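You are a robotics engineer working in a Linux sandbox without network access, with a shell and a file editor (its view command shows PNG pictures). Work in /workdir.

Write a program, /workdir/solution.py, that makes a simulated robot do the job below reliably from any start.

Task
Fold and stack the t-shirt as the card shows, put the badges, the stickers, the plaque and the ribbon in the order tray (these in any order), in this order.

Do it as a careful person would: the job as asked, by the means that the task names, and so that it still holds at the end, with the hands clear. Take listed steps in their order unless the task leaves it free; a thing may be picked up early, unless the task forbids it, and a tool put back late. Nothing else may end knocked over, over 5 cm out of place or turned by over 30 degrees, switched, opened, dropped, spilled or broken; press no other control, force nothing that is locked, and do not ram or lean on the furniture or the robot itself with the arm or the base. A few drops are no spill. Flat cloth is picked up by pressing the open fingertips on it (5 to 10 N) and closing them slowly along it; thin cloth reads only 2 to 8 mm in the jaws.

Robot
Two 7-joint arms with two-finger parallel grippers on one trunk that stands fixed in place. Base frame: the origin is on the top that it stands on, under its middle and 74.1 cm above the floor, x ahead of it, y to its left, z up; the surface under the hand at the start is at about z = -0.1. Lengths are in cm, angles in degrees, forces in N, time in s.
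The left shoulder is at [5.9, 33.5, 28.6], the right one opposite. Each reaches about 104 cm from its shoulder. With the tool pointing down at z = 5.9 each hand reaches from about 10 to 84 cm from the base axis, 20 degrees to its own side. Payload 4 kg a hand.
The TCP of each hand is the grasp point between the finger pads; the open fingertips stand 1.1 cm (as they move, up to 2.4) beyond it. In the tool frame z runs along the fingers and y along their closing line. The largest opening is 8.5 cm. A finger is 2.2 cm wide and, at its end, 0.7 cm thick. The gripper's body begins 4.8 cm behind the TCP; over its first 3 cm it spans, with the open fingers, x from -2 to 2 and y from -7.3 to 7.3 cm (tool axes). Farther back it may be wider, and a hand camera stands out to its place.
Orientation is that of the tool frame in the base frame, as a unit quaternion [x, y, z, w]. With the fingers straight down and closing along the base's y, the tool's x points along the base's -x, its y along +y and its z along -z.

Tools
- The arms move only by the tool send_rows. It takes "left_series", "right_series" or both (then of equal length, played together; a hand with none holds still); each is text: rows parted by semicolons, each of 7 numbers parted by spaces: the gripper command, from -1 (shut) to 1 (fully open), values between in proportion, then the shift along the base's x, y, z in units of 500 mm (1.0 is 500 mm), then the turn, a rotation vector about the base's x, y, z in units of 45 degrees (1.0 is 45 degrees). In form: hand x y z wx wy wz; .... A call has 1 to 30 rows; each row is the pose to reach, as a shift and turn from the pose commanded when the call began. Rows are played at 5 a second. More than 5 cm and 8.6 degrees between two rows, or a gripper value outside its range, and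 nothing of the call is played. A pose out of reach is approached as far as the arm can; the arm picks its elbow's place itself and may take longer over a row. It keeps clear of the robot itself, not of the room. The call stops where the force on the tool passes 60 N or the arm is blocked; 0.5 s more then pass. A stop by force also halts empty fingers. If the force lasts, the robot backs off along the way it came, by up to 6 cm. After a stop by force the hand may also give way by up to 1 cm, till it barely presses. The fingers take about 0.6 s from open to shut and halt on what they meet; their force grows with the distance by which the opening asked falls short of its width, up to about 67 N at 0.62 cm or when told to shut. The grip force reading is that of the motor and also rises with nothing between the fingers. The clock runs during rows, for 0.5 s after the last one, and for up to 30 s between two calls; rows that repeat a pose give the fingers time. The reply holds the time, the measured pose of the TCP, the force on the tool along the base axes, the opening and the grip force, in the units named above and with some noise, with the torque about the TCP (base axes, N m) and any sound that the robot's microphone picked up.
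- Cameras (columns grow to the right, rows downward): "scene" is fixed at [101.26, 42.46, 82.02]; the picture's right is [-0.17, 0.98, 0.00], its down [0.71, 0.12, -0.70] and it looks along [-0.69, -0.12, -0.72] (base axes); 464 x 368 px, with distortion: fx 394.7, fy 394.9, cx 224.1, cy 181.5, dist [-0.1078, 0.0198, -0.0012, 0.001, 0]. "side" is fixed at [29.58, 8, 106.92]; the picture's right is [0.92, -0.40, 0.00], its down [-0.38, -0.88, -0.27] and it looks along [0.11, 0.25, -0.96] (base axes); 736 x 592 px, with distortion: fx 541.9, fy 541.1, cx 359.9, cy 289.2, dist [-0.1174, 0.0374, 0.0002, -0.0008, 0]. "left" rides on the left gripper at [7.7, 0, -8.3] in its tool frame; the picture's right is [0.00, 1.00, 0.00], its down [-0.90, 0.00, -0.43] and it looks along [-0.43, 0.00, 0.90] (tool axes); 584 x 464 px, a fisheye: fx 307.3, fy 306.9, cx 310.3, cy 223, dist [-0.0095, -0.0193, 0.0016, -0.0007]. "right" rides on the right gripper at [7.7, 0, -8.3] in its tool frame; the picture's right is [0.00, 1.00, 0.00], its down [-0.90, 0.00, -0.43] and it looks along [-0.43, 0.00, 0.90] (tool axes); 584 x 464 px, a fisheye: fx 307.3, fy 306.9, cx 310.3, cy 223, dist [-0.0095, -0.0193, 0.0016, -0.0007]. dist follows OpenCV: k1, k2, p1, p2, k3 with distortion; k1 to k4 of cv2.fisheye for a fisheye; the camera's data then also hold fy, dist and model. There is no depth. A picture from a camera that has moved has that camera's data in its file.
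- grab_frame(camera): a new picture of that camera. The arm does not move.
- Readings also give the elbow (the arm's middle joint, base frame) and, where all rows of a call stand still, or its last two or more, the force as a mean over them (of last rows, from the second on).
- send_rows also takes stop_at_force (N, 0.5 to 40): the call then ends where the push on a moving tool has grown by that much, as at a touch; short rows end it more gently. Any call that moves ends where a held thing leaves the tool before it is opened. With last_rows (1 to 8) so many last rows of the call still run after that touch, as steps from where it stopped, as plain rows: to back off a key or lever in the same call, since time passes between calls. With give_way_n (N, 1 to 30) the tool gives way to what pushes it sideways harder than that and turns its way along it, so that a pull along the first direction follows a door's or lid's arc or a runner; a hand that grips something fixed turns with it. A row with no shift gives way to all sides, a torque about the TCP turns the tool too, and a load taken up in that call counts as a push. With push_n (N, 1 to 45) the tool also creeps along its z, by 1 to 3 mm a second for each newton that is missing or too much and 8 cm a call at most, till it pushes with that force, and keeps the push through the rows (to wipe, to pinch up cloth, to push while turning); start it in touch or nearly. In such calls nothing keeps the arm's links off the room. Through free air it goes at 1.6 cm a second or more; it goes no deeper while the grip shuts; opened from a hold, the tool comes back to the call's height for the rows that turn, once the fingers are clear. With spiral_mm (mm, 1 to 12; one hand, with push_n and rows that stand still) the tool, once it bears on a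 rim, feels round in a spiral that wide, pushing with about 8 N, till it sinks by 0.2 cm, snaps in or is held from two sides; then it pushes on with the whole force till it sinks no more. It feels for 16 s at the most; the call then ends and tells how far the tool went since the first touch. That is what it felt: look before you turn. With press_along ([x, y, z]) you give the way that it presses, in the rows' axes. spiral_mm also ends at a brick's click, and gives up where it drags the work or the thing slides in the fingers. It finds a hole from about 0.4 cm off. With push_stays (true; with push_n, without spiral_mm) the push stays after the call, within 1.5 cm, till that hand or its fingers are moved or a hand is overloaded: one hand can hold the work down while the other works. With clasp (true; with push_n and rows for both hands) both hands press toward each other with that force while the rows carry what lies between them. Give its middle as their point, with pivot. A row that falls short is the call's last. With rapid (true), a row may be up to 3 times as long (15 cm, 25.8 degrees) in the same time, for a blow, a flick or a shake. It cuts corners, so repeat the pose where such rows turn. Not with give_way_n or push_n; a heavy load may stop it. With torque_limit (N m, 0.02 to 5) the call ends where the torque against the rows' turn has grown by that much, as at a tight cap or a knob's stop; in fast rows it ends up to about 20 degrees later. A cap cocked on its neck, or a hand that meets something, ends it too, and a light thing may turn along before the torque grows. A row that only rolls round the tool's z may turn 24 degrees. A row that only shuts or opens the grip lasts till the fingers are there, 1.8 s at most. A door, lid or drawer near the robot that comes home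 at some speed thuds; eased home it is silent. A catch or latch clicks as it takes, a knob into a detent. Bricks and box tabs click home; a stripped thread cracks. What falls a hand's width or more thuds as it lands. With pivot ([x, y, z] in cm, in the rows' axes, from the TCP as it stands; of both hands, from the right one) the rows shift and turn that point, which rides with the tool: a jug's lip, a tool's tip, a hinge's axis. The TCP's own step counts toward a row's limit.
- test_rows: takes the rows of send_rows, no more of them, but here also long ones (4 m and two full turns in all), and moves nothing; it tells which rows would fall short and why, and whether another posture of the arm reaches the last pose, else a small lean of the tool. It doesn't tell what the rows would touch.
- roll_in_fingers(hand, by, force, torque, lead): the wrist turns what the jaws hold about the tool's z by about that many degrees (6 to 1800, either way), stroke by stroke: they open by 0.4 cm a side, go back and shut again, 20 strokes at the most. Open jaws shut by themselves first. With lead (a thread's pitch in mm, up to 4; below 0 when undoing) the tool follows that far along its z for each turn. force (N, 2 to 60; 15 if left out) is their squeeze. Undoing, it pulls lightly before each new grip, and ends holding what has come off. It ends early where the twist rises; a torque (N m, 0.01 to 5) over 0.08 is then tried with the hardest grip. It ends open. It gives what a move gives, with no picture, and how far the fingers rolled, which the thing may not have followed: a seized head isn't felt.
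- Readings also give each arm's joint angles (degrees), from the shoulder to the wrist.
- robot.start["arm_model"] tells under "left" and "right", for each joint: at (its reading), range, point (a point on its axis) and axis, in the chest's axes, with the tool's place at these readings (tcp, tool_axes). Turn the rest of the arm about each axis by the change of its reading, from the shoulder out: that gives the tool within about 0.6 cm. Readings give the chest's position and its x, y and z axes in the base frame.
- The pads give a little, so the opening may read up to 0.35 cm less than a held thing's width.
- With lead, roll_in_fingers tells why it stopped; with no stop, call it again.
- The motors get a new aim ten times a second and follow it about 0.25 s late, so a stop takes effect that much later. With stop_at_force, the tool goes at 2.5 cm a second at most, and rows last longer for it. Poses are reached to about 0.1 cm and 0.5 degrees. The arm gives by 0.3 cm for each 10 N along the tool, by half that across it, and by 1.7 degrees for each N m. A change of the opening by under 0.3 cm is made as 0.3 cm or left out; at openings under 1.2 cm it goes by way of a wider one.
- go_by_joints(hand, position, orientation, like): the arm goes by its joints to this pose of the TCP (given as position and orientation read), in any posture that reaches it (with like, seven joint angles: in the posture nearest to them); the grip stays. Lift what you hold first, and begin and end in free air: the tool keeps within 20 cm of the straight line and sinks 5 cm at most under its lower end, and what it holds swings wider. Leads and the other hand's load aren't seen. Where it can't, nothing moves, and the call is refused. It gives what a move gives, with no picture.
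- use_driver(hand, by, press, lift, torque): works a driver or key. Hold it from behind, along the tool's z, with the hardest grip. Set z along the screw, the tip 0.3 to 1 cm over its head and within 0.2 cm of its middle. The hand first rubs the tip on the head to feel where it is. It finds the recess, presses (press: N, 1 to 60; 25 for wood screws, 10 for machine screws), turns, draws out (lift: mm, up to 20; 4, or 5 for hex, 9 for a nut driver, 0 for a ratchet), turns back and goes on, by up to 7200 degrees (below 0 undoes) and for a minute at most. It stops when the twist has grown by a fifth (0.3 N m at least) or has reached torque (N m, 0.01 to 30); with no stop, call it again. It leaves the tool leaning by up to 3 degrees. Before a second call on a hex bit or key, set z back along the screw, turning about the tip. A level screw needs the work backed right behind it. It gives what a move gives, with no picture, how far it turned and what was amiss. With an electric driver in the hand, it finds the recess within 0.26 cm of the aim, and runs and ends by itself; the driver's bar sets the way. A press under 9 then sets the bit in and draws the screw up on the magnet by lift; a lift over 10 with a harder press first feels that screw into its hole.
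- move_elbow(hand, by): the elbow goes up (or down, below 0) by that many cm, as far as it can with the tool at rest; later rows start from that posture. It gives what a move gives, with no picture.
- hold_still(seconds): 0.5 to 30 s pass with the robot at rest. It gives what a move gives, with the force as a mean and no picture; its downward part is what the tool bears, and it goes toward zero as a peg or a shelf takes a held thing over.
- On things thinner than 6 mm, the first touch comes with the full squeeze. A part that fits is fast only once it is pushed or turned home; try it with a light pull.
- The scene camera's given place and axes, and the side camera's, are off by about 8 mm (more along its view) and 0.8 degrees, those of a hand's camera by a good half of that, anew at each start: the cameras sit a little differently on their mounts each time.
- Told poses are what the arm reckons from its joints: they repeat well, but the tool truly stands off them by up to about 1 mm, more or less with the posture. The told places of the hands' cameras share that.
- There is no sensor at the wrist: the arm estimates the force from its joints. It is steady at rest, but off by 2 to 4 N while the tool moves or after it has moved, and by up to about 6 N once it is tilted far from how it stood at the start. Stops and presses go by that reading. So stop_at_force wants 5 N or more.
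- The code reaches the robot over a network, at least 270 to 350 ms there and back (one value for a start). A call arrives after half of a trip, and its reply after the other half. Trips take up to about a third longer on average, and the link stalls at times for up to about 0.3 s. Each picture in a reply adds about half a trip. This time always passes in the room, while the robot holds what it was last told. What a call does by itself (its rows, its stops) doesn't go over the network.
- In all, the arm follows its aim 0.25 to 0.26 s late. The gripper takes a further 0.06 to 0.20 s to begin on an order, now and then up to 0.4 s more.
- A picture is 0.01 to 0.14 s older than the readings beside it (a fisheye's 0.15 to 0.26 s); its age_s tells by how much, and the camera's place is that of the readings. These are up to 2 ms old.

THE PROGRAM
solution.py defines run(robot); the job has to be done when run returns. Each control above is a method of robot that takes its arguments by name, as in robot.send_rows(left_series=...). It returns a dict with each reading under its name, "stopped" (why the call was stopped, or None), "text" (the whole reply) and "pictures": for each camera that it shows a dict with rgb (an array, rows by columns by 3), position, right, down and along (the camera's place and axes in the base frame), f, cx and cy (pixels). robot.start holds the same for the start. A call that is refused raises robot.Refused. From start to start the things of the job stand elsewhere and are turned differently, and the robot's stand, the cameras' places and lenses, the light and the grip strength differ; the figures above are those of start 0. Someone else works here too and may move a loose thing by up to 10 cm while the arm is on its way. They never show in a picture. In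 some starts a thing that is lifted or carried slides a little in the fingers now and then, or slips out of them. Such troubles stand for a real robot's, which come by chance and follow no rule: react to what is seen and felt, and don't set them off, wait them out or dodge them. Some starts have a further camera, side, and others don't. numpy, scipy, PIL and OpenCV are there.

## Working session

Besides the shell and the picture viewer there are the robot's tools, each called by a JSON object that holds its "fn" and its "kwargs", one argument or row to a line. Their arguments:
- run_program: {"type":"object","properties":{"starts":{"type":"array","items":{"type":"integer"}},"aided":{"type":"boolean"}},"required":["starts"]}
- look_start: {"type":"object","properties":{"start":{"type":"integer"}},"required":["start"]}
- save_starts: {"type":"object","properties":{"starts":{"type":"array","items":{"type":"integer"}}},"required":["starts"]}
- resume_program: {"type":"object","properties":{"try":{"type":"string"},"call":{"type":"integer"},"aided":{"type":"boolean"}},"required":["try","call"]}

Start 0 reads:
time: 0.0
left_position: [35.23, 51.8, 34.12]
left_orientation: [-0.001, 1.0, -0.001, -0.001]
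left_ft_force: [0.0, 0.0, 0.0]
left_ft_torque: [0.0, 0.0, 0.0]
left_width: 8.52
left_gripper_force: 0.0
left_joint angles: [-10.6, 5.0, 24.9, 95.3, -2.1, 80.3, -144.3]
left_elbow: [9.71, 34.3, 70.49]
right_position: [37.05, 6.72, 24.18]
right_orientation: [0.0, 1.0, 0.0, 0.0]
right_ft_force: [0.0, 0.0, 0.0]
right_ft_torque: [0.0, 0.0, 0.0]
right_width: 8.52
right_gripper_force: 0.1
right_joint angles: [52.0, 29.4, 0.3, 79.4, -0.1, 71.2, 128.2]
right_elbow: [19.09, -17.1, 65.29]
chest position: [-0.03, 0.01, 28.57]
chest axes: [[1.0, 0.0, 0.0], [0.0, 1.0, 0.0], [0.0, 0.0, 1.0]]
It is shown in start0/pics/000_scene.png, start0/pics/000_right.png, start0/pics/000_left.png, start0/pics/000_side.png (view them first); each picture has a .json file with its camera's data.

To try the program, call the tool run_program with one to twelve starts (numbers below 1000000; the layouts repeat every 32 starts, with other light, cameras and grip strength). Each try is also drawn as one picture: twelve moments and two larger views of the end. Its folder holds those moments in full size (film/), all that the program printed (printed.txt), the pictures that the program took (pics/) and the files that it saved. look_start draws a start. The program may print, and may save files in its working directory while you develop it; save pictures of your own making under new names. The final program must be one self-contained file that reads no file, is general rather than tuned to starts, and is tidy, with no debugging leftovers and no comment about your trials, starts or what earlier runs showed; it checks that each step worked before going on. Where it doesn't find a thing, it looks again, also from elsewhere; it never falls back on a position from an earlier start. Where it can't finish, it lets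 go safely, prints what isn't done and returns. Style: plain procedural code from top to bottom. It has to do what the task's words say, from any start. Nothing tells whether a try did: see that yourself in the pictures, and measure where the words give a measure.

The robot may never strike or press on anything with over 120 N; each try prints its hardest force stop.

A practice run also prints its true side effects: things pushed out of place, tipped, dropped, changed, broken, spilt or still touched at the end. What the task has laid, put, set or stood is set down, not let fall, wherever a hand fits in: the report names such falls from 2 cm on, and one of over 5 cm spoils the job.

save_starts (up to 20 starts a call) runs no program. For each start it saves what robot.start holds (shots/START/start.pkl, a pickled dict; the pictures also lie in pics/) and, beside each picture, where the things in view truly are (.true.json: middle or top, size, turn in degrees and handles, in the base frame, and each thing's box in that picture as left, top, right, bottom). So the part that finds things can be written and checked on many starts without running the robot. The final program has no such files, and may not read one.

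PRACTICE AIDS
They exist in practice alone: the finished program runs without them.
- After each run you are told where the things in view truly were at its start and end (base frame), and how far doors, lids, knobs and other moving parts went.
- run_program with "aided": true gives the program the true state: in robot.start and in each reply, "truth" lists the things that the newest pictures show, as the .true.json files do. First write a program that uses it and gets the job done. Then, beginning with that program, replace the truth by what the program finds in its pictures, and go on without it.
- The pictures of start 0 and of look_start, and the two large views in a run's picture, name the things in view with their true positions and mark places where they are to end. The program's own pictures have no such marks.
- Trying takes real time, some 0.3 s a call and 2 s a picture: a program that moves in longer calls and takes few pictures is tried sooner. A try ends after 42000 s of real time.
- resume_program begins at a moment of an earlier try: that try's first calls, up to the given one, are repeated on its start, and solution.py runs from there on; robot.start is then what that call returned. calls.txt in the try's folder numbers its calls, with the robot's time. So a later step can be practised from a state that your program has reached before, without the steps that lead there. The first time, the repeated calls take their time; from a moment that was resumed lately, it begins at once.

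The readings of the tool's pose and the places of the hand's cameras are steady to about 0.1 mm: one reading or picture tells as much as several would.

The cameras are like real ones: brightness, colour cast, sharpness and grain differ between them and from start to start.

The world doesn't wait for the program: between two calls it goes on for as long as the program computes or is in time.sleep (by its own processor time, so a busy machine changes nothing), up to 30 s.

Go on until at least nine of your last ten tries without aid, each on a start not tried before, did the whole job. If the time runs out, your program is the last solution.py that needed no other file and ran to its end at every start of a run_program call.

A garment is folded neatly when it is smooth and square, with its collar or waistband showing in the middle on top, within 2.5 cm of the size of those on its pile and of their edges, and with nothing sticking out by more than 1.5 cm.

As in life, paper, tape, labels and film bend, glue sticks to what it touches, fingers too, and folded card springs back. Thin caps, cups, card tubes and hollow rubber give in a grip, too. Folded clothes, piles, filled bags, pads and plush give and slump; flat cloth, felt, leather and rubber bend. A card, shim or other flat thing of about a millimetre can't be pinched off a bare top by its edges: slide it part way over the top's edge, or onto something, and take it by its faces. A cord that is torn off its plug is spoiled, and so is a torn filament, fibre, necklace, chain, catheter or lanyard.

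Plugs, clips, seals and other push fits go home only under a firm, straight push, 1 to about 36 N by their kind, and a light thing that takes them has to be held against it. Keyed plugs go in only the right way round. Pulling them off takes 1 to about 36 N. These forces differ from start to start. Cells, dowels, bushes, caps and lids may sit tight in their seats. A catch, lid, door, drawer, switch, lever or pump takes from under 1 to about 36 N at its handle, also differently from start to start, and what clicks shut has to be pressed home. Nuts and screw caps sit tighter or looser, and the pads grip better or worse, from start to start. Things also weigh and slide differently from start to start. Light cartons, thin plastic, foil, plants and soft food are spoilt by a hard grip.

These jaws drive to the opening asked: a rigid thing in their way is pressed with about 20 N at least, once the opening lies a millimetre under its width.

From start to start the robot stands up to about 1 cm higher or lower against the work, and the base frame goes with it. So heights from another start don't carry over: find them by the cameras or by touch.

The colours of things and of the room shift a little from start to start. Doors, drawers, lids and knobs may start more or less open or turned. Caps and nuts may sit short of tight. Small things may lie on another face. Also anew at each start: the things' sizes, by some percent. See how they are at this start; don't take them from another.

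```bash
cd /workdir; ls -laR . | head -50; cat start0/pics/*.json; nproc; free -g; python3 -c "import numpy, scipy, cv2, PIL; print(numpy.__version__, scipy.__version__, cv2.__version__, PIL.__version__)"; python3 --version
```

```text
.:
total 16
drwxr-xr-x  4 agent agent 4096 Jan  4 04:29 .
drwxr-xr-x 22 root  root  4096 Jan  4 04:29 ..
drwxr-xr-x  2 agent agent 4096 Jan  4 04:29 pics
drwxr-xr-x  3 agent agent 4096 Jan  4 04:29 start0

./pics:
total 8
drwxr-xr-x 2 agent agent 4096 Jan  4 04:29 .
drwxr-xr-x 4 agent agent 4096 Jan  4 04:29 ..

./start0:
total 12
drwxr-xr-x 3 agent agent 4096 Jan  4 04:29 .
drwxr-xr-x 4 agent agent 4096 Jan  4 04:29 ..
drwxr-xr-x 2 agent agent 4096 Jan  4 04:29 pics

./start0/pics:
total 1632
drwxr-xr-x 2 agent agent   4096 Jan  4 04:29 .
drwxr-xr-x 3 agent agent   4096 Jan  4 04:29 ..
-rw-r--r-- 1 agent agent    270 Jan  1  1970 000_left.json
-rw-r--r-- 1 agent agent 409566 Jan  1  1970 000_left.png
-rw-r--r-- 1 agent agent    266 Jan  1  1970 000_right.json
-rw-r--r-- 1 agent agent 350441 Jan  1  1970 000_right.png
-rw-r--r-- 1 agent agent    274 Jan  1  1970 000_scene.json
-rw-r--r-- 1 agent agent 247524 Jan  1  1970 000_scene.png
-rw-r--r-- 1 agent agent    272 Jan  1  1970 000_side.json
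-rw-r--r-- 1 agent agent 634814 Jan  1  1970 000_side.png
{"position": [27.58, 51.97, 42.53], "right": [-0.0016, 1.0, -0.0007], "down": [0.9033, 0.0017, 0.4291], "along": [0.4291, 0.0001, -0.9033], "f": 307.3, "cx": 310.3, "cy": 223.0, "fy": 306.9, "dist": [-0.0095, -0.0193, 0.0016, -0.0007], "model": "fisheye", "age_s": 0.24}{"position": [29.37, 6.63, 32.47], "right": [0.0, 1.0, 0.0011], "down": [0.9024, -0.0005, 0.4307], "along": [0.4307, 0.0009, -0.9024], "f": 307.3, "cx": 310.3, "cy": 223.0, "fy": 306.9, "dist": [-0.0095, -0.0193, 0.0016, -0.0007], "model": "fisheye", "age_s": 0.254}{"position": [101.26, 42.46, 82.02], "right": [-0.1739, 0.9848, 0.0], "down": [0.7068, 0.1248, -0.6963], "along": [-0.6857, -0.1211, -0.7178], "f": 394.7, "cx": 224.1, "cy": 181.5, "fy": 394.9, "dist": [-0.1078, 0.0198, -0.0012, 0.001, 0], "model": "radial", "age_s": 0.101}{"position": [29.58, 8.0, 106.92], "right": [0.9179, -0.3969, 0.0], "down": [-0.382, -0.8834, -0.2716], "along": [0.1078, 0.2493, -0.9624], "f": 541.9, "cx": 359.9, "cy": 289.2, "fy": 541.1, "dist": [-0.1174, 0.0374, 0.0002, -0.0008, 0], "model": "radial", "age_s": 0.101}2
               total        used        free      shared  buff/cache   available
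Mem:               3           0           3           0           0           3
Swap:              0           0           0
2.3.5 1.16.1 4.12.0 12.3.0
Python 3.13.15
```

View /workdir/start0/pics/000_scene.png

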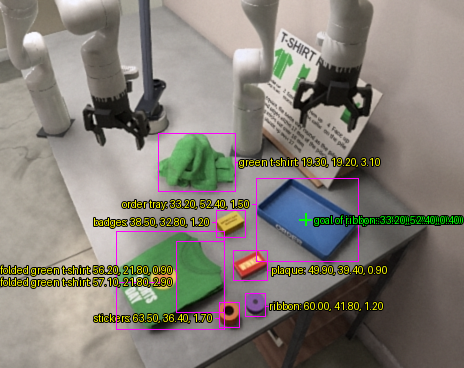

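View /workdir/start0/pics/000_side.png

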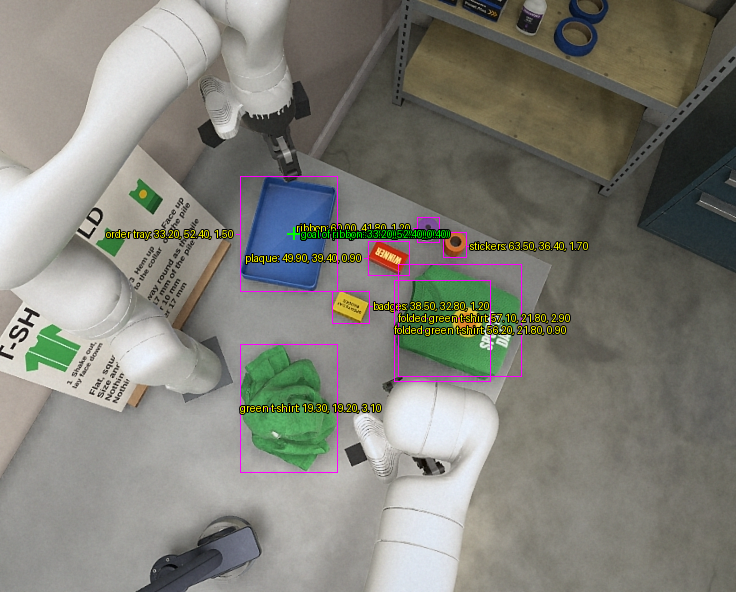

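View /workdir/start0/pics/000_left.png

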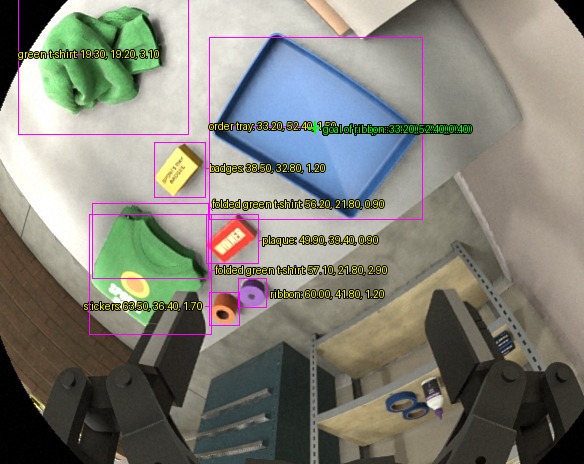

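View /workdir/start0/pics/000_right.png

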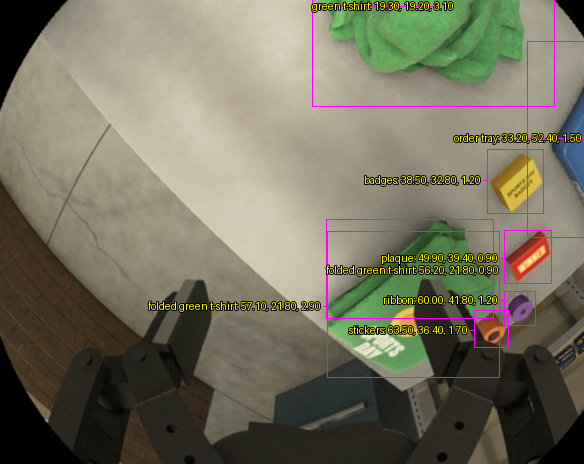

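{"fn": "save_starts", "kwargs": {
  "starts": [0,1,2,3,4,5,6,7,8,9,10,11,12,13,14,15]
}}

```text
shots/0: start.pkl, pics/000_scene.true.json, pics/000_right.true.json, pics/000_left.true.json, pics/000_side.true.json
shots/1: start.pkl, pics/000_scene.true.json, pics/000_right.true.json, pics/000_left.true.json, pics/000_side.true.json
shots/2: start.pkl, pics/000_scene.true.json, pics/000_right.true.json, pics/000_left.true.json, pics/000_side.true.json
shots/3: start.pkl, pics/000_scene.true.json, pics/000_right.true.json, pics/000_left.true.json, pics/000_side.true.json
shots/4: start.pkl, pics/000_scene.true.json, pics/000_right.true.json, pics/000_left.true.json, pics/000_side.true.json
shots/5: start.pkl, pics/000_scene.true.json, pics/000_right.true.json, pics/000_left.true.json, pics/000_side.true.json
shots/6: start.pkl, pics/000_scene.true.json, pics/000_right.true.json, pics/000_left.true.json, pics/000_side.true.json
shots/7: start.pkl, pics/000_scene.true.json, pics/000_right.true.json, pics/000_left.true.json, pics/000_side.true.json
shots/8: start.pkl, pics/000_scene.true.json, pics/000_right.true.json, pics/000_left.true.json, pics/000_side.true.json
shots/9: start.pkl, pics/000_scene.true.json, pics/000_right.true.json, pics/000_left.true.json, pics/000_side.true.json
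shots/10: start.pkl, pics/000_scene.true.json, pics/000_right.true.json, pics/000_left.true.json, pics/000_side.true.json
shots/11: start.pkl, pics/000_scene.true.json, pics/000_right.true.json, pics/000_left.true.json, pics/000_side.true.json
shots/12: start.pkl, pics/000_scene.true.json, pics/000_right.true.json, pics/000_left.true.json, pics/000_side.true.json
shots/13: start.pkl, pics/000_scene.true.json, pics/000_right.true.json, pics/000_left.true.json, pics/000_side.true.json
shots/14: start.pkl, pics/000_scene.true.json, pics/000_right.true.json, pics/000_left.true.json, pics/000_side.true.json
shots/15: start.pkl, pics/000_scene.true.json, pics/000_right.true.json, pics/000_left.true.json, pics/000_side.true.json
```

{"fn": "look_start", "kwargs": {
  "start": 1
}}

```text
time: 0.0
left_position: [45.82, -3.99, 37.25]
left_orientation: [-0.001, 1.0, 0.0, 0.0]
left_ft_force: [0.0, 0.0, 0.0]
left_ft_torque: [0.0, 0.0, 0.0]
left_width: 8.53
left_gripper_force: 0.0
left_joint angles: [42.6, 33.5, -0.3, 48.2, 0.2, 98.3, 137.1]
left_elbow: [23.5, 17.71, 63.7]
right_position: [44.22, -52.76, 32.78]
right_orientation: [0.002, 1.0, 0.002, 0.001]
right_ft_force: [0.0, 0.0, 0.0]
right_ft_torque: [0.0, 0.0, 0.0]
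right_width: 8.53
right_gripper_force: 0.1
right_joint angles: [0.9, 18.6, 40.6, 84.0, -12.3, 82.0, -140.3]
right_elbow: [19.89, -33.51, 68.32]
chest position: [-0.0, -0.01, 28.55]
chest axes: [[1.0, 0.0005, 0.0], [-0.0005, 1.0, 0.0], [0.0, 0.0, 1.0]]
pictures: runs/002_start1/pics/000_scene.png, runs/002_start1/pics/000_right.png, runs/002_start1/pics/000_left.png, runs/002_start1/pics/000_side.png
```

{"fn": "save_starts", "kwargs": {
  "starts": [16,17,18,19,20,21,22,23,24,25,26,27,28,29,30,31]
}}

```text
shots/16: start.pkl, pics/000_scene.true.json, pics/000_right.true.json, pics/000_left.true.json, pics/000_side.true.json
start 17: the simulator could not run this start; take another
shots/18: start.pkl, pics/000_scene.true.json, pics/000_right.true.json, pics/000_left.true.json, pics/000_side.true.json
shots/19: start.pkl, pics/000_scene.true.json, pics/000_right.true.json, pics/000_left.true.json, pics/000_side.true.json
shots/20: start.pkl, pics/000_scene.true.json, pics/000_right.true.json, pics/000_left.true.json, pics/000_side.true.json
shots/21: start.pkl, pics/000_scene.true.json, pics/000_right.true.json, pics/000_left.true.json, pics/000_side.true.json
start 22: the simulator could not run this start; take another
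shots/23: start.pkl, pics/000_scene.true.json, pics/000_right.true.json, pics/000_left.true.json, pics/000_side.true.json
shots/24: start.pkl, pics/000_scene.true.json, pics/000_right.true.json, pics/000_left.true.json, pics/000_side.true.json
shots/25: start.pkl, pics/000_scene.true.json, pics/000_right.true.json, pics/000_left.true.json, pics/000_side.true.json
shots/26: start.pkl, pics/000_scene.true.json, pics/000_right.true.json, pics/000_left.true.json, pics/000_side.true.json
shots/27: start.pkl, pics/000_scene.true.json, pics/000_right.true.json, pics/000_left.true.json, pics/000_side.true.json
shots/28: start.pkl, pics/000_scene.true.json, pics/000_right.true.json, pics/000_left.true.json, pics/000_side.true.json
shots/29: start.pkl, pics/000_scene.true.json, pics/000_right.true.json, pics/000_left.true.json, pics/000_side.true.json
shots/30: start.pkl, pics/000_scene.true.json, pics/000_right.true.json, pics/000_left.true.json, pics/000_side.true.json
shots/31: start.pkl, pics/000_scene.true.json, pics/000_right.true.json, pics/000_left.true.json, pics/000_side.true.json
```

```bash
cd /workdir; ls shots/0 shots/0/pics; cat shots/0/pics/000_scene.true.json; python3 -c "
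import pickle
d=pickle.load(open('shots/0/start.pkl','rb'))
for k,v in d.items():
    if k=='pictures':
        for c,p in v.items():
            print(c,{a:(b if a!='rgb' else b.shape) for a,b in p.items()})
    else: print(k,repr(v))
"
```

```text
shots/0:
pics
start.pkl

shots/0/pics:
000_left.json
000_left.png
000_left.true.json
000_right.json
000_right.png
000_right.true.json
000_scene.json
000_scene.png
000_scene.true.json
000_side.json
000_side.png
000_side.true.json
{"time_s": 0.0, "things": [{"name": "green t-shirt", "centre": [19.3, 19.2, 3.1], "corners": [[23.8, 8.9, 0.3], [23.2, 31.3, 0.8], [14.5, 29.0, 0.1], [18.4, 7.1, 0.3]], "top_z": 11.0, "own_corners": [[25.7, 14.5, 0.1], [19.6, 18.5, 0.1], [21.8, 30.0, 0.0], [18.6, 9.8, 0.0]], "lies_open": 0.21, "neck": [14.3, 26.3, 0.4], "box": [158, 133, 235, 191]}, {"name": "badges", "centre": [38.5, 32.8, 1.2], "size": [6.3, 4.0, 2.6], "yaw": 133.0, "tilt": 0, "foot_top_z": [-0.1, 2.6], "box": [216, 210, 245, 237]}, {"name": "order tray", "top": [33.2, 52.4, 0.4], "size": [22.0, 14.9], "yaw": 56.0}, {"name": "stickers", "centre": [63.5, 36.4, 1.7], "size": [4.3, 4.1, 3.5], "yaw": 133.0, "tilt": 0, "foot_top_z": [-0.1, 3.4], "box": [219, 302, 239, 327]}, {"name": "plaque", "centre": [49.9, 39.4, 0.9], "size": [7.3, 4.3, 1.9], "yaw": 130.0, "tilt": 0, "foot_top_z": [-0.1, 1.8], "box": [233, 250, 267, 280]}, {"name": "ribbon", "centre": [60.0, 41.8, 1.2], "size": [4.4, 4.4, 2.5], "yaw": -51.0, "tilt": 0, "foot_top_z": [-0.1, 2.4], "box": [245, 293, 265, 316]}, {"name": "folded green t-shirt", "centre": [57.1, 21.8, 2.9], "corners": [[60.2, 9.0, 3.0], [70.1, 18.7, 2.9], [57.5, 34.6, 3.5], [44.3, 21.6, 3.7]], "top_z": 4.0, "box": [116, 231, 224, 329]}, {"name": "order tray", "centre": [33.2, 52.4, 1.5], "size": [22.6, 15.5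, 3.2], "yaw": 56.0, "tilt": 0, "foot_top_z": [-0.1, 3.1], "box": [256, 178, 358, 261]}, {"name": "folded green t-shirt", "centre": [56.2, 21.8, 0.9], "corners": [[58.7, 8.9, 1.2], [68.9, 18.2, 1.1], [57.2, 34.4, 1.6], [43.6, 22.1, 1.7]], "top_z": 1.9, "box": [176, 241, 224, 312]}]}stopped None
text 'time: 0.0\nleft_position: [35.23, 51.8, 34.12]\nleft_orientation: [-0.001, 1.0, -0.001, -0.001]\nleft_ft_force: [0.0, 0.0, 0.0]\nleft_ft_torque: [0.0, 0.0, 0.0]\nleft_width: 8.52\nleft_gripper_force: 0.0\nleft_joint angles: [-10.6, 5.0, 24.9, 95.3, -2.1, 80.3, -144.3]\nleft_elbow: [9.71, 34.3, 70.49]\nright_position: [37.05, 6.72, 24.18]\nright_orientation: [0.0, 1.0, 0.0, 0.0]\nright_ft_force: [0.0, 0.0, 0.0]\nright_ft_torque: [0.0, 0.0, 0.0]\nright_width: 8.52\nright_gripper_force: 0.1\nright_joint angles: [52.0, 29.4, 0.3, 79.4, -0.1, 71.2, 128.2]\nright_elbow: [19.09, -17.1, 65.29]\nchest position: [-0.03, 0.01, 28.57]\nchest axes: [[1.0, 0.0, 0.0], [0.0, 1.0, 0.0], [0.0, 0.0, 1.0]]'
time 0.0
left_position [35.23, 51.8, 34.12]
left_orientation [-0.001, 1.0, -0.001, -0.001]
left_ft_force [0.0, 0.0, 0.0]
left_ft_torque [0.0, 0.0, 0.0]
left_width 8.52
left_gripper_force 0.0
left_joint angles [-10.6, 5.0, 24.9, 95.3, -2.1, 80.3, -144.3]
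left_elbow [9.71, 34.3, 70.49]
right_position [37.05, 6.72, 24.18]
right_orientation [0.0, 1.0, 0.0, 0.0]
right_ft_force [0.0, 0.0, 0.0]
right_ft_torque [0.0, 0.0, 0.0]
right_width 8.52
right_gripper_force 0.1
right_joint angles [52.0, 29.4, 0.3, 79.4, -0.1, 71.2, 128.2]
right_elbow [19.09, -17.1, 65.29]
chest position [-0.03, 0.01, 28.57]
chest axes [[1.0, 0.0, 0.0], [0.0, 1.0, 0.0], [0.0, 0.0, 1.0]]
scene {'position': array([101.26,  42.46,  82.02]), 'right': array([-0.1739,  0.9848,  0.    ]), 'down': array([ 0.7068,  0.1248, -0.6963]), 'along': array([-0.6857, -0.1211, -0.7178]), 'f': 394.7, 'cx': 224.1, 'cy': 181.5, 'fy': 394.9, 'dist': array([-0.1078,  0.0198, -0.0012,  0.001 ,  0.    ]), 'model': 'radial', 'age_s': 0.101, 'rgb': (368, 464, 3)}
right {'position': array([29.37,  6.63, 32.47]), 'right': array([0.    , 1.    , 0.0011]), 'down': array([ 9.024e-01, -5.000e-04,  4.307e-01]), 'along': array([ 4.307e-01,  9.000e-04, -9.024e-01]), 'f': 307.3, 'cx': 310.3, 'cy': 223.0, 'fy': 306.9, 'dist': array([-0.0095, -0.0193,  0.0016, -0.0007]), 'model': 'fisheye', 'age_s': 0.254, 'rgb': (464, 584, 3)}
left {'position': array([27.58, 51.97, 42.53]), 'right': array([-1.6e-03,  1.0e+00, -7.0e-04]), 'down': array([0.9033, 0.0017, 0.4291]), 'along': array([ 4.291e-01,  1.000e-04, -9.033e-01]), 'f': 307.3, 'cx': 310.3, 'cy': 223.0, 'fy': 306.9, 'dist': array([-0.0095, -0.0193,  0.0016, -0.0007]), 'model': 'fisheye', 'age_s': 0.24, 'rgb': (464, 584, 3)}
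side {'position': array([ 29.58,   8.  , 106.92]), 'right': array([ 0.9179, -0.3969,  0.    ]), 'down': array([-0.382 , -0.8834, -0.2716]), 'along': array([ 0.1078,  0.2493, -0.9624]), 'f': 541.9, 'cx': 359.9, 'cy': 289.2, 'fy': 541.1, 'dist': array([-0.1174,  0.0374,  0.0002, -0.0008,  0.    ]), 'model': 'radial', 'age_s': 0.101, 'rgb': (592, 736, 3)}
arm_model {'left': {'at': [-10.58, 4.98, 24.86, 95.33, -2.15, 80.25, -144.33], 'range': [[-175.0, 175.0], [-126.0, 126.0], [-175.0, 175.0], [2.0, 145.0], [-175.0, 175.0], [-117.0, 117.0], [-175.0, 175.0]], 'point': [[6.0, 33.0, -12.83], [5.9, 33.53, 0.0], [7.58, 34.49, 20.96], [9.74, 34.31, 41.9], [26.78, 45.78, 38.31], [35.26, 51.86, 36.5], [35.26, 51.82, 19.75]], 'axis': [[0.0, 0.0, -1.0], [-0.1837, 0.983, 0.0], [0.0853, 0.0159, 0.9962], [-0.5784, 0.8149, 0.0365], [0.7999, 0.5753, -0.171], [-0.584, 0.8118, -0.0004], [-0.0011, -0.0013, -1.0]], 'slides': [False, False, False, False, False, False, False], 'tcp': [35.24, 51.8, 5.55], 'tool_axes': [[-1.0, -0.001, 0.0011], [-0.001, 1.0, -0.0013], [-0.0011, -0.0013, -1.0]]}, 'right': {'at': [52.0, 29.36, 0.25, 79.44, -0.11, 71.18, 128.24], 'range': [[-175.0, 175.0], [-126.0, 126.0], [-175.0, 175.0], [2.0, 145.0], [-175.0, 175.0], [-117.0, 117.0], [-175.0, 175.0]], 'point': [[6.0, -33.0, -12.83], [6.42, -33.33, 0.0], [13.28, -25.6, 18.34], [19.13, -17.08, 36.68], [30.84, -1.19, 29.96], [37.04, 6.7, 26.55], [37.04, 6.71, 9.8]], 'axis': [[0.0, 0.0, 1.0], [-0.788, 0.6157, 0.0], [-0.3018, -0.3863, -0.8716], [-0.7856, 0.6187, -0.0021], [-0.5863, -0.7433, 0.3221], [-0.7852, 0.6192, -0.0003], [-0.0006, -0.0003, 1.0]], 'slides': [False, False, False, False, False, False, False], 'tcp': [37.04, 6.71, -4.4], 'tool_axes': [[-1.0, 0.0003, -0.0006], [0.0003, 1.0, 0.0003], [0.0006, 0.0003, -1.0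]]}}
```

```bash
cd /workdir; mkdir -p dev; cat > dev/montage.py <<'E'
import sys, cv2, numpy as np
def montage(paths, cols, w, labels=None):
    ims=[]
    for i,p in enumerate(paths):
        im=cv2.imread(p) if isinstance(p,str) else p
        if im is None: im=np.zeros((int(w*.8),w,3),np.uint8)
        im=cv2.resize(im,(w,int(im.shape[0]*w/im.shape[1])),interpolation=cv2.INTER_AREA)
        cv2.putText(im,str(labels[i] if labels else i),(5,18),0,.6,(0,255,255),2)
        ims.append(im)
    h=max(i.shape[0] for i in ims)
    ims=[np.pad(i,((0,h-i.shape[0]),(0,0),(0,0))) for i in ims]
    while len(ims)%cols: ims.append(np.zeros_like(ims[0]))
    return np.vstack([np.hstack(ims[r:r+cols]) for r in range(0,len(ims),cols)])
if __name__=='__main__':
    out=sys.argv[1]; cols=int(sys.argv[2]); w=int(sys.argv[3]); ps=sys.argv[4:]
    cv2.imwrite(out,montage(ps,cols,w,[p.split('/')[-1][:-4] for p in ps]))
E
cd dev; python3 -c "
from montage import *
S=[s for s in range(32) if s not in (17,22)]
cv2.imwrite('m1.png',montage([f'../shots/{s}/pics/000_scene.png' for s in S[:16]],4,464,S[:16]))
cv2.imwrite('m2.png',montage([f'../shots/{s}/pics/000_scene.png' for s in S[16:]],4,464,S[16:]))
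cv2.imwrite('m3.png',montage([f'../shots/{s}/pics/000_side.png' for s in S[:16]],4,464,S[:16]))
cv2.imwrite('m4.png',montage([f'../shots/{s}/pics/000_side.png' for s in S[16:]],4,464,S[16:]))
"
```

```text
(no output)
```

View /workdir/dev/m1.png

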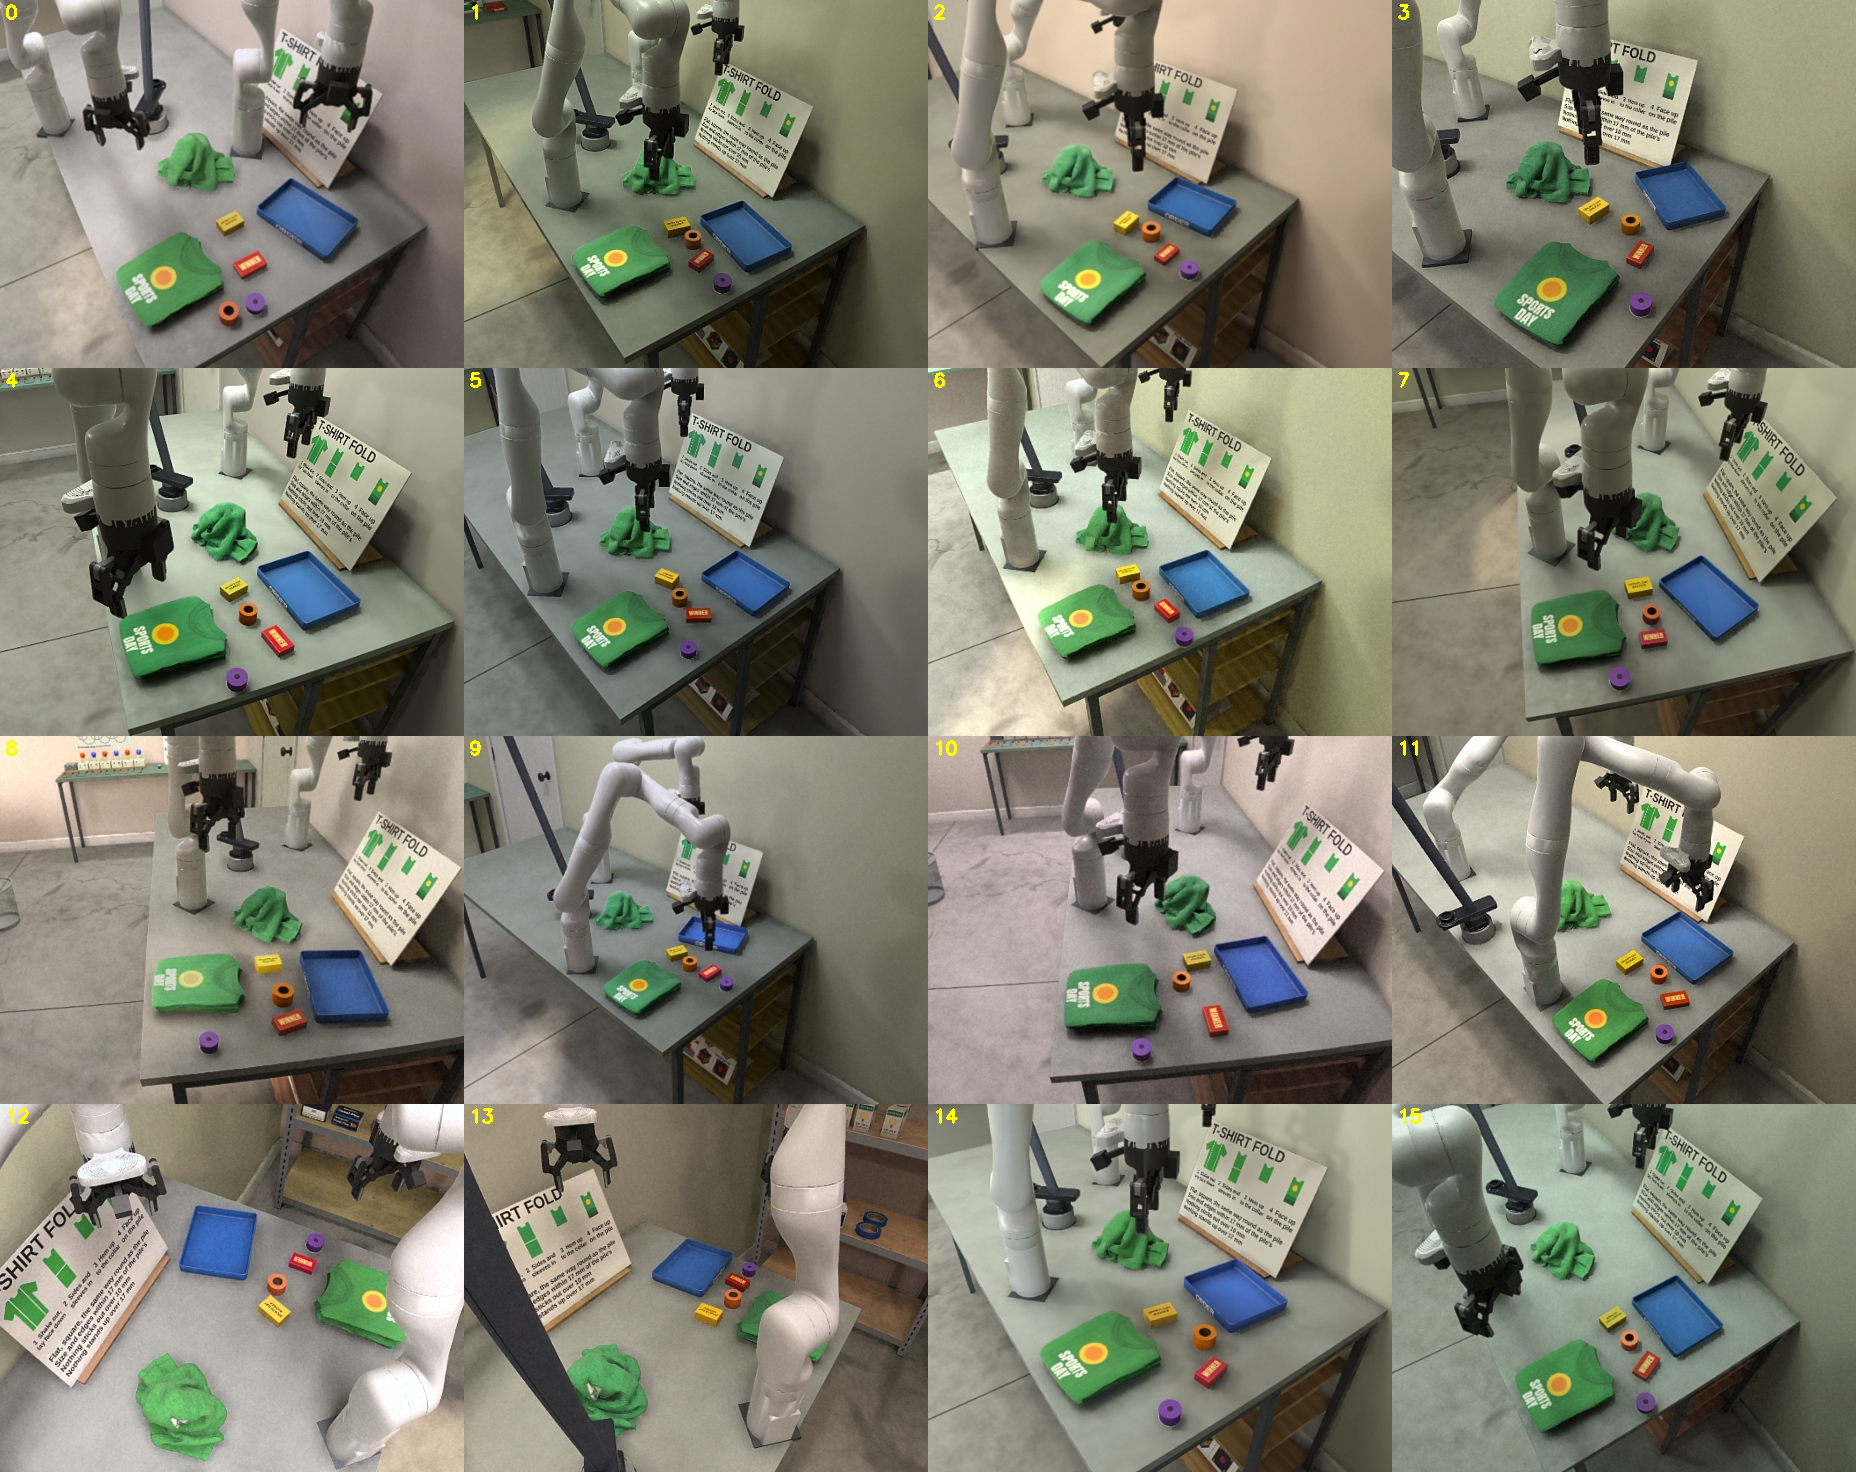

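View /workdir/dev/m3.png

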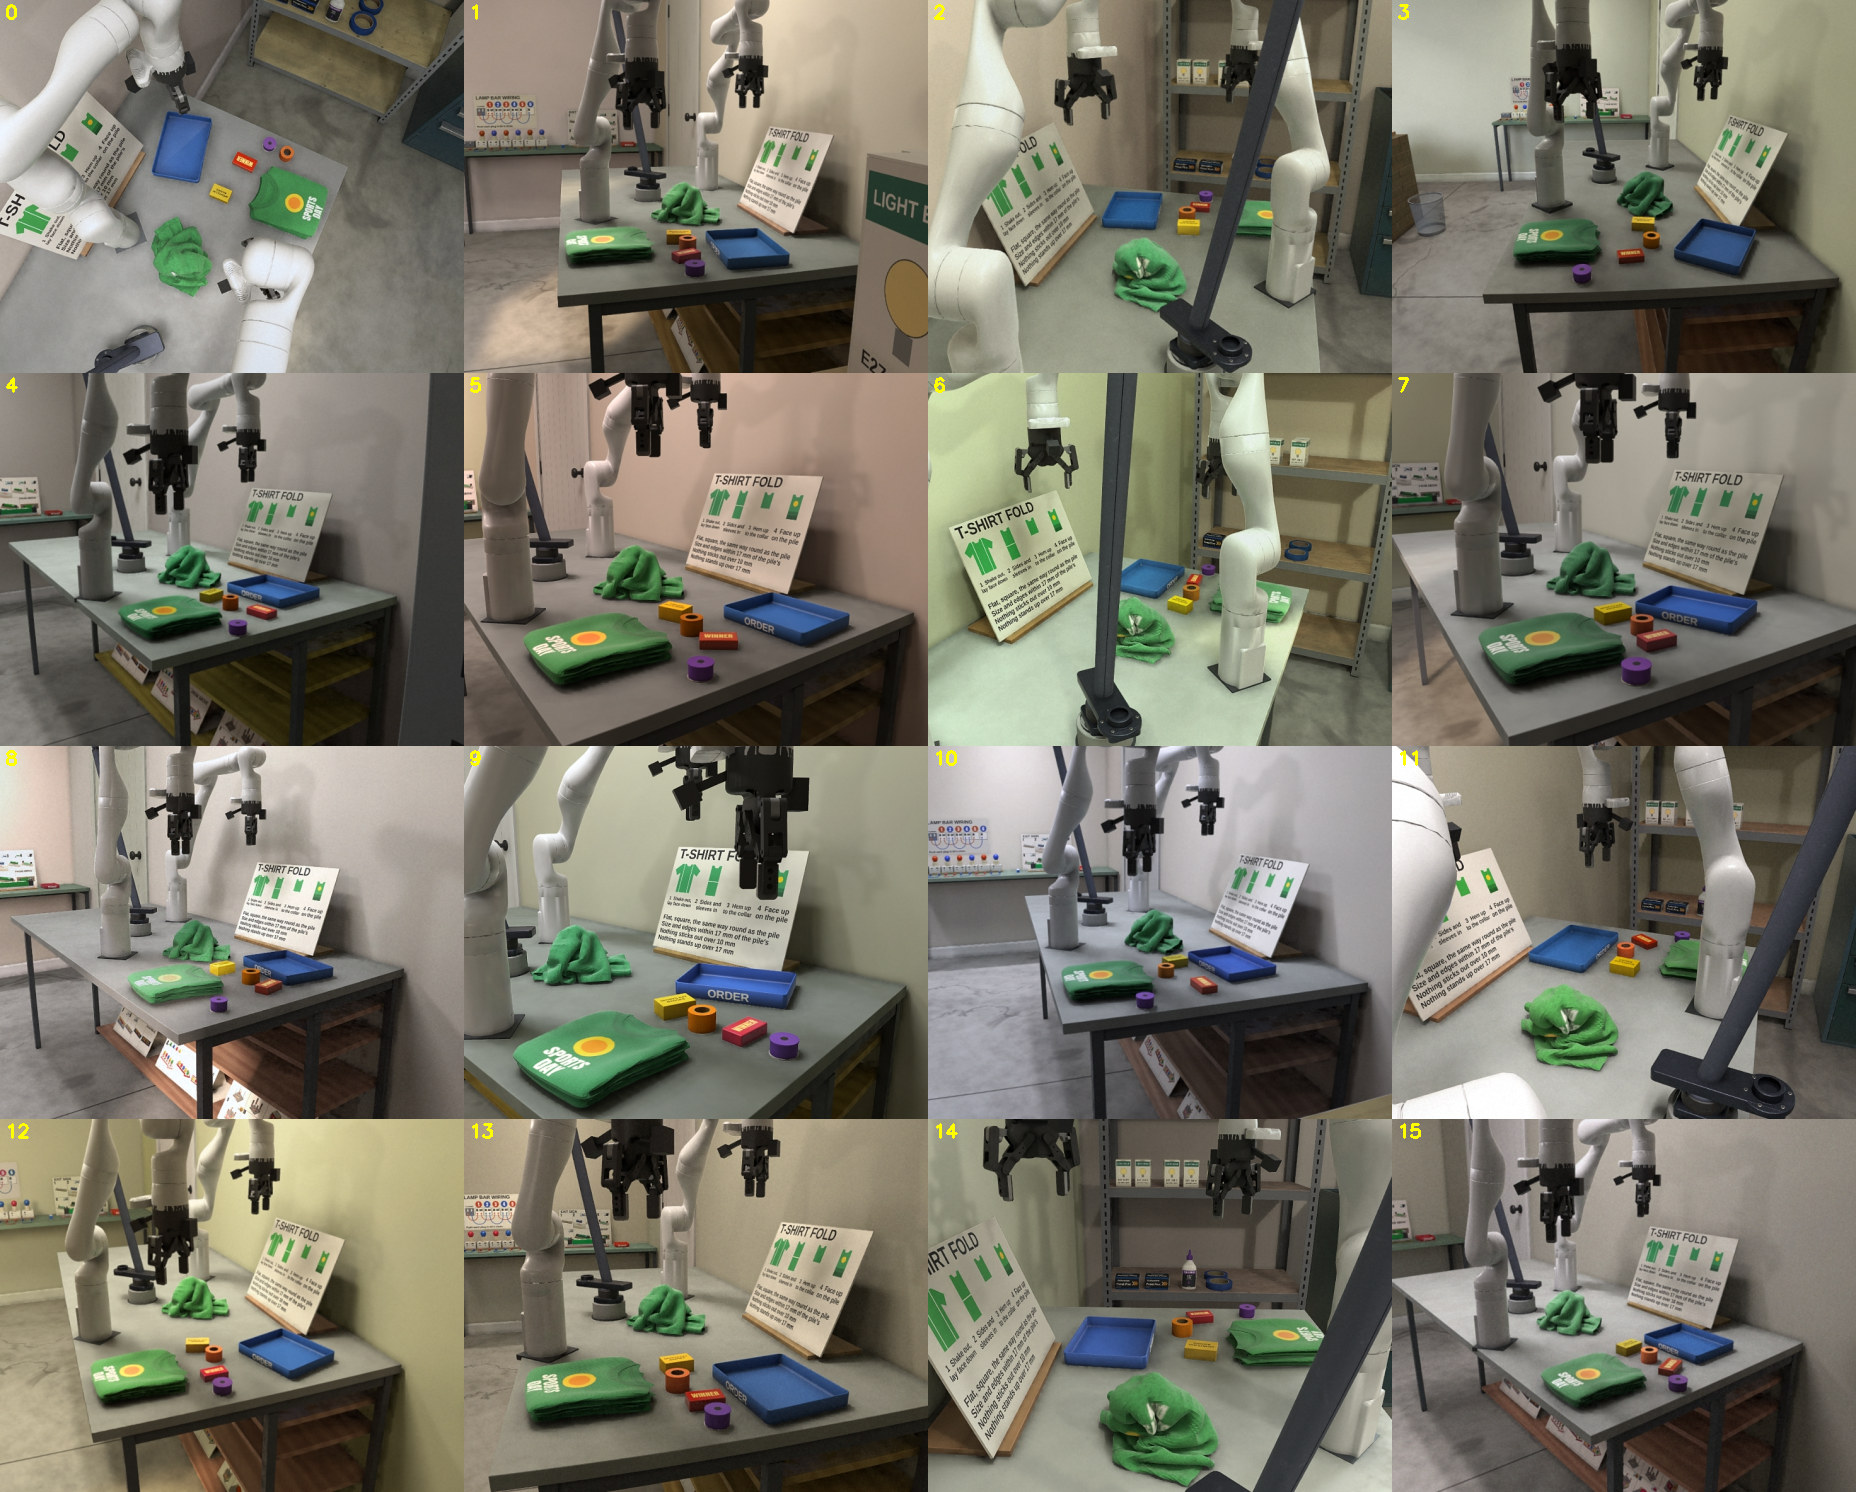

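```bash
cd /workdir/dev; python3 -c "
import cv2,numpy as np
a=cv2.imread('../shots/9/pics/000_side.png')[140:370,280:560]
b=cv2.imread('../shots/5/pics/000_side.png')[140:370,330:610]
cv2.imwrite('c.png',cv2.resize(np.hstack([a,b]),None,fx=3,fy=3,interpolation=cv2.INTER_CUBIC))
"
python3 - <<'E'
import json,glob,pickle,numpy as np
for s in range(32):
    try: d=pickle.load(open(f'../shots/{s}/start.pkl','rb'))
    except: continue
    T={}
    for f in glob.glob(f'../shots/{s}/pics/*.true.json'):
        for t in json.load(open(f))['things']:
            if 'centre' in t:
                k=t['name']
                if k.startswith('folded'): k+= 'T' if t['centre'][2]>2.2 else 'B'
                T[k]=t
    g=T['green t-shirt']
    print(s,'L',d['left_position'],'R',d['right_position'],'shirt',g['centre'],g['lies_open'],'neck',g['neck'],'pile',T['folded green t-shirtT']['centre'],'tray',T['order tray']['centre'][:2],T['order tray']['yaw'],T['order tray']['foot_top_z'], list(d['pictures']))
E
```

```text
0 L [35.23, 51.8, 34.12] R [37.05, 6.72, 24.18] shirt [19.3, 19.2, 3.1] 0.21 neck [14.3, 26.3, 0.4] pile [57.1, 21.8, 2.9] tray [33.2, 52.4] 56.0 [-0.1, 3.1] ['scene', 'right', 'left', 'side']
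1 L [45.82, -3.99, 37.25] R [44.22, -52.76, 32.78] shirt [29.1, -14.9, 3.2] 0.21 neck [34.8, -8.4, 0.5] pile [33.5, -53.8, 3.0] tray [61.4, -33.7] -43.0 [0.0, 3.1] ['scene', 'right', 'left', 'side']Traceback (most recent call last):
  File "<stdin>", line 13, in <module>
KeyError: 'order tray'
```

View /workdir/dev/c.png

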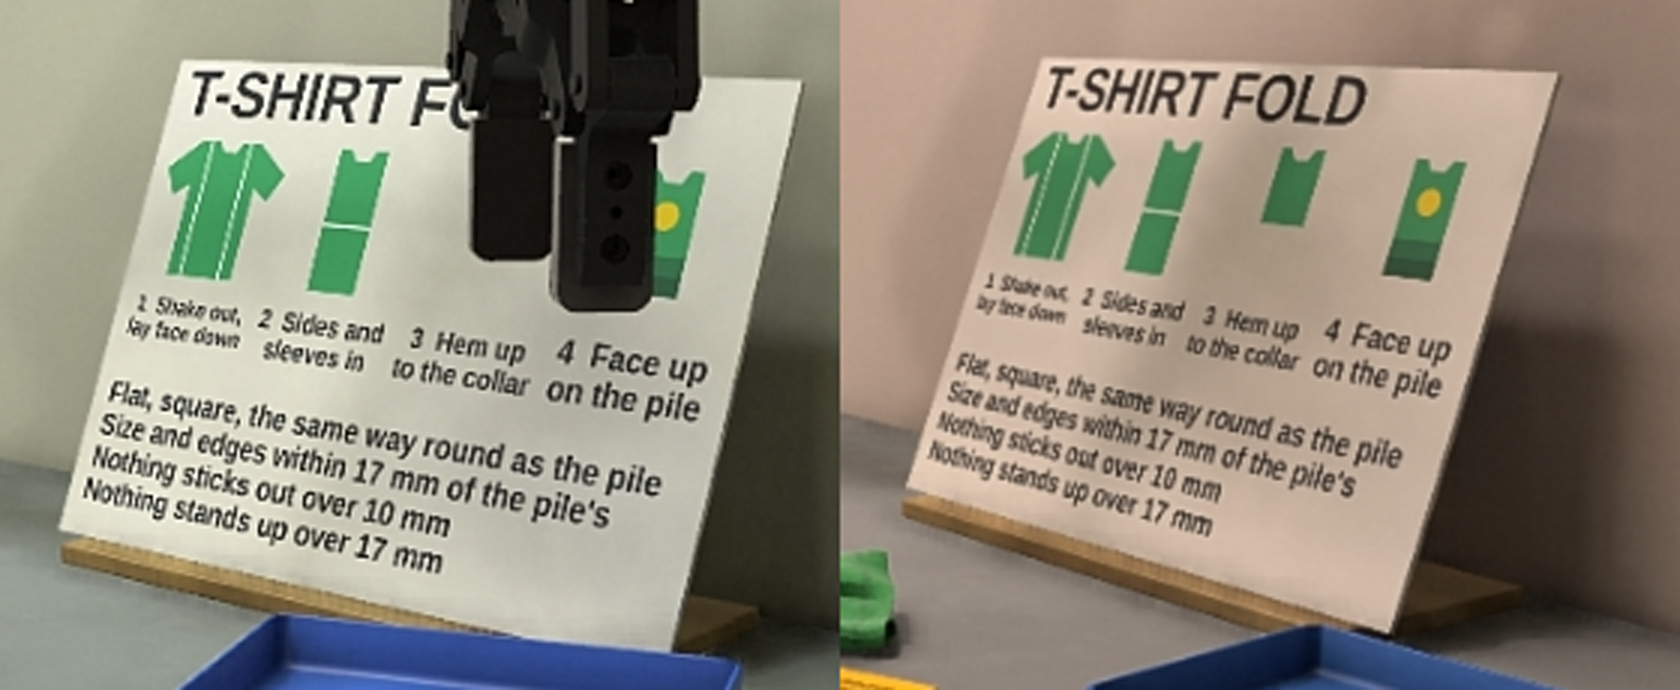

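```bash
cd /workdir/dev; cat > truth.py <<'E'
import json,glob,pickle,numpy as np
def load(s):
    d=pickle.load(open(f'/workdir/shots/{s}/start.pkl','rb'))
    T={}
    for f in glob.glob(f'/workdir/shots/{s}/pics/*.true.json'):
        for t in json.load(open(f))['things']:
            k=t['name']
            if 'centre' in t:
                if k.startswith('folded'): k='pileT' if t['centre'][2]>2.2 else 'pileB'
                T[k]=t
            else: T[k+'_top']=t
    return d,T
S=[s for s in range(32) if s not in (17,22)]
E
python3 - <<'E'
from truth import *
for s in S:
    d,T=load(s)
    g=T['green t-shirt']; tr=T.get('order tray_top',{})
    print(s,'L',d['left_position'],'R',d['right_position'],'shirt',g['centre'],g['lies_open'],'neck',g['neck'],'pile',T['pileT']['centre'],'tray',tr.get('top'),tr.get('yaw'), len(d['pictures']))
E
```

```text
0 L [35.23, 51.8, 34.12] R [37.05, 6.72, 24.18] shirt [19.3, 19.2, 3.1] 0.21 neck [14.3, 26.3, 0.4] pile [57.1, 21.8, 2.9] tray [33.2, 52.4, 0.4] 56.0 4
1 L [45.82, -3.99, 37.25] R [44.22, -52.76, 32.78] shirt [29.1, -14.9, 3.2] 0.21 neck [34.8, -8.4, 0.5] pile [33.5, -53.8, 3.0] tray [61.4, -33.7, 0.4] -43.0 4
2 L [45.59, -6.04, 36.87] R [42.84, -54.0, 35.99] shirt [28.9, -10.1, 2.8] 0.21 neck [37.3, -8.1, 0.1] pile [32.6, -54.6, 2.6] tray [61.6, -28.7, 0.0] -43.0 4Traceback (most recent call last):
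  File "<stdin>", line 5, in <module>
KeyError: 'pileT'
```

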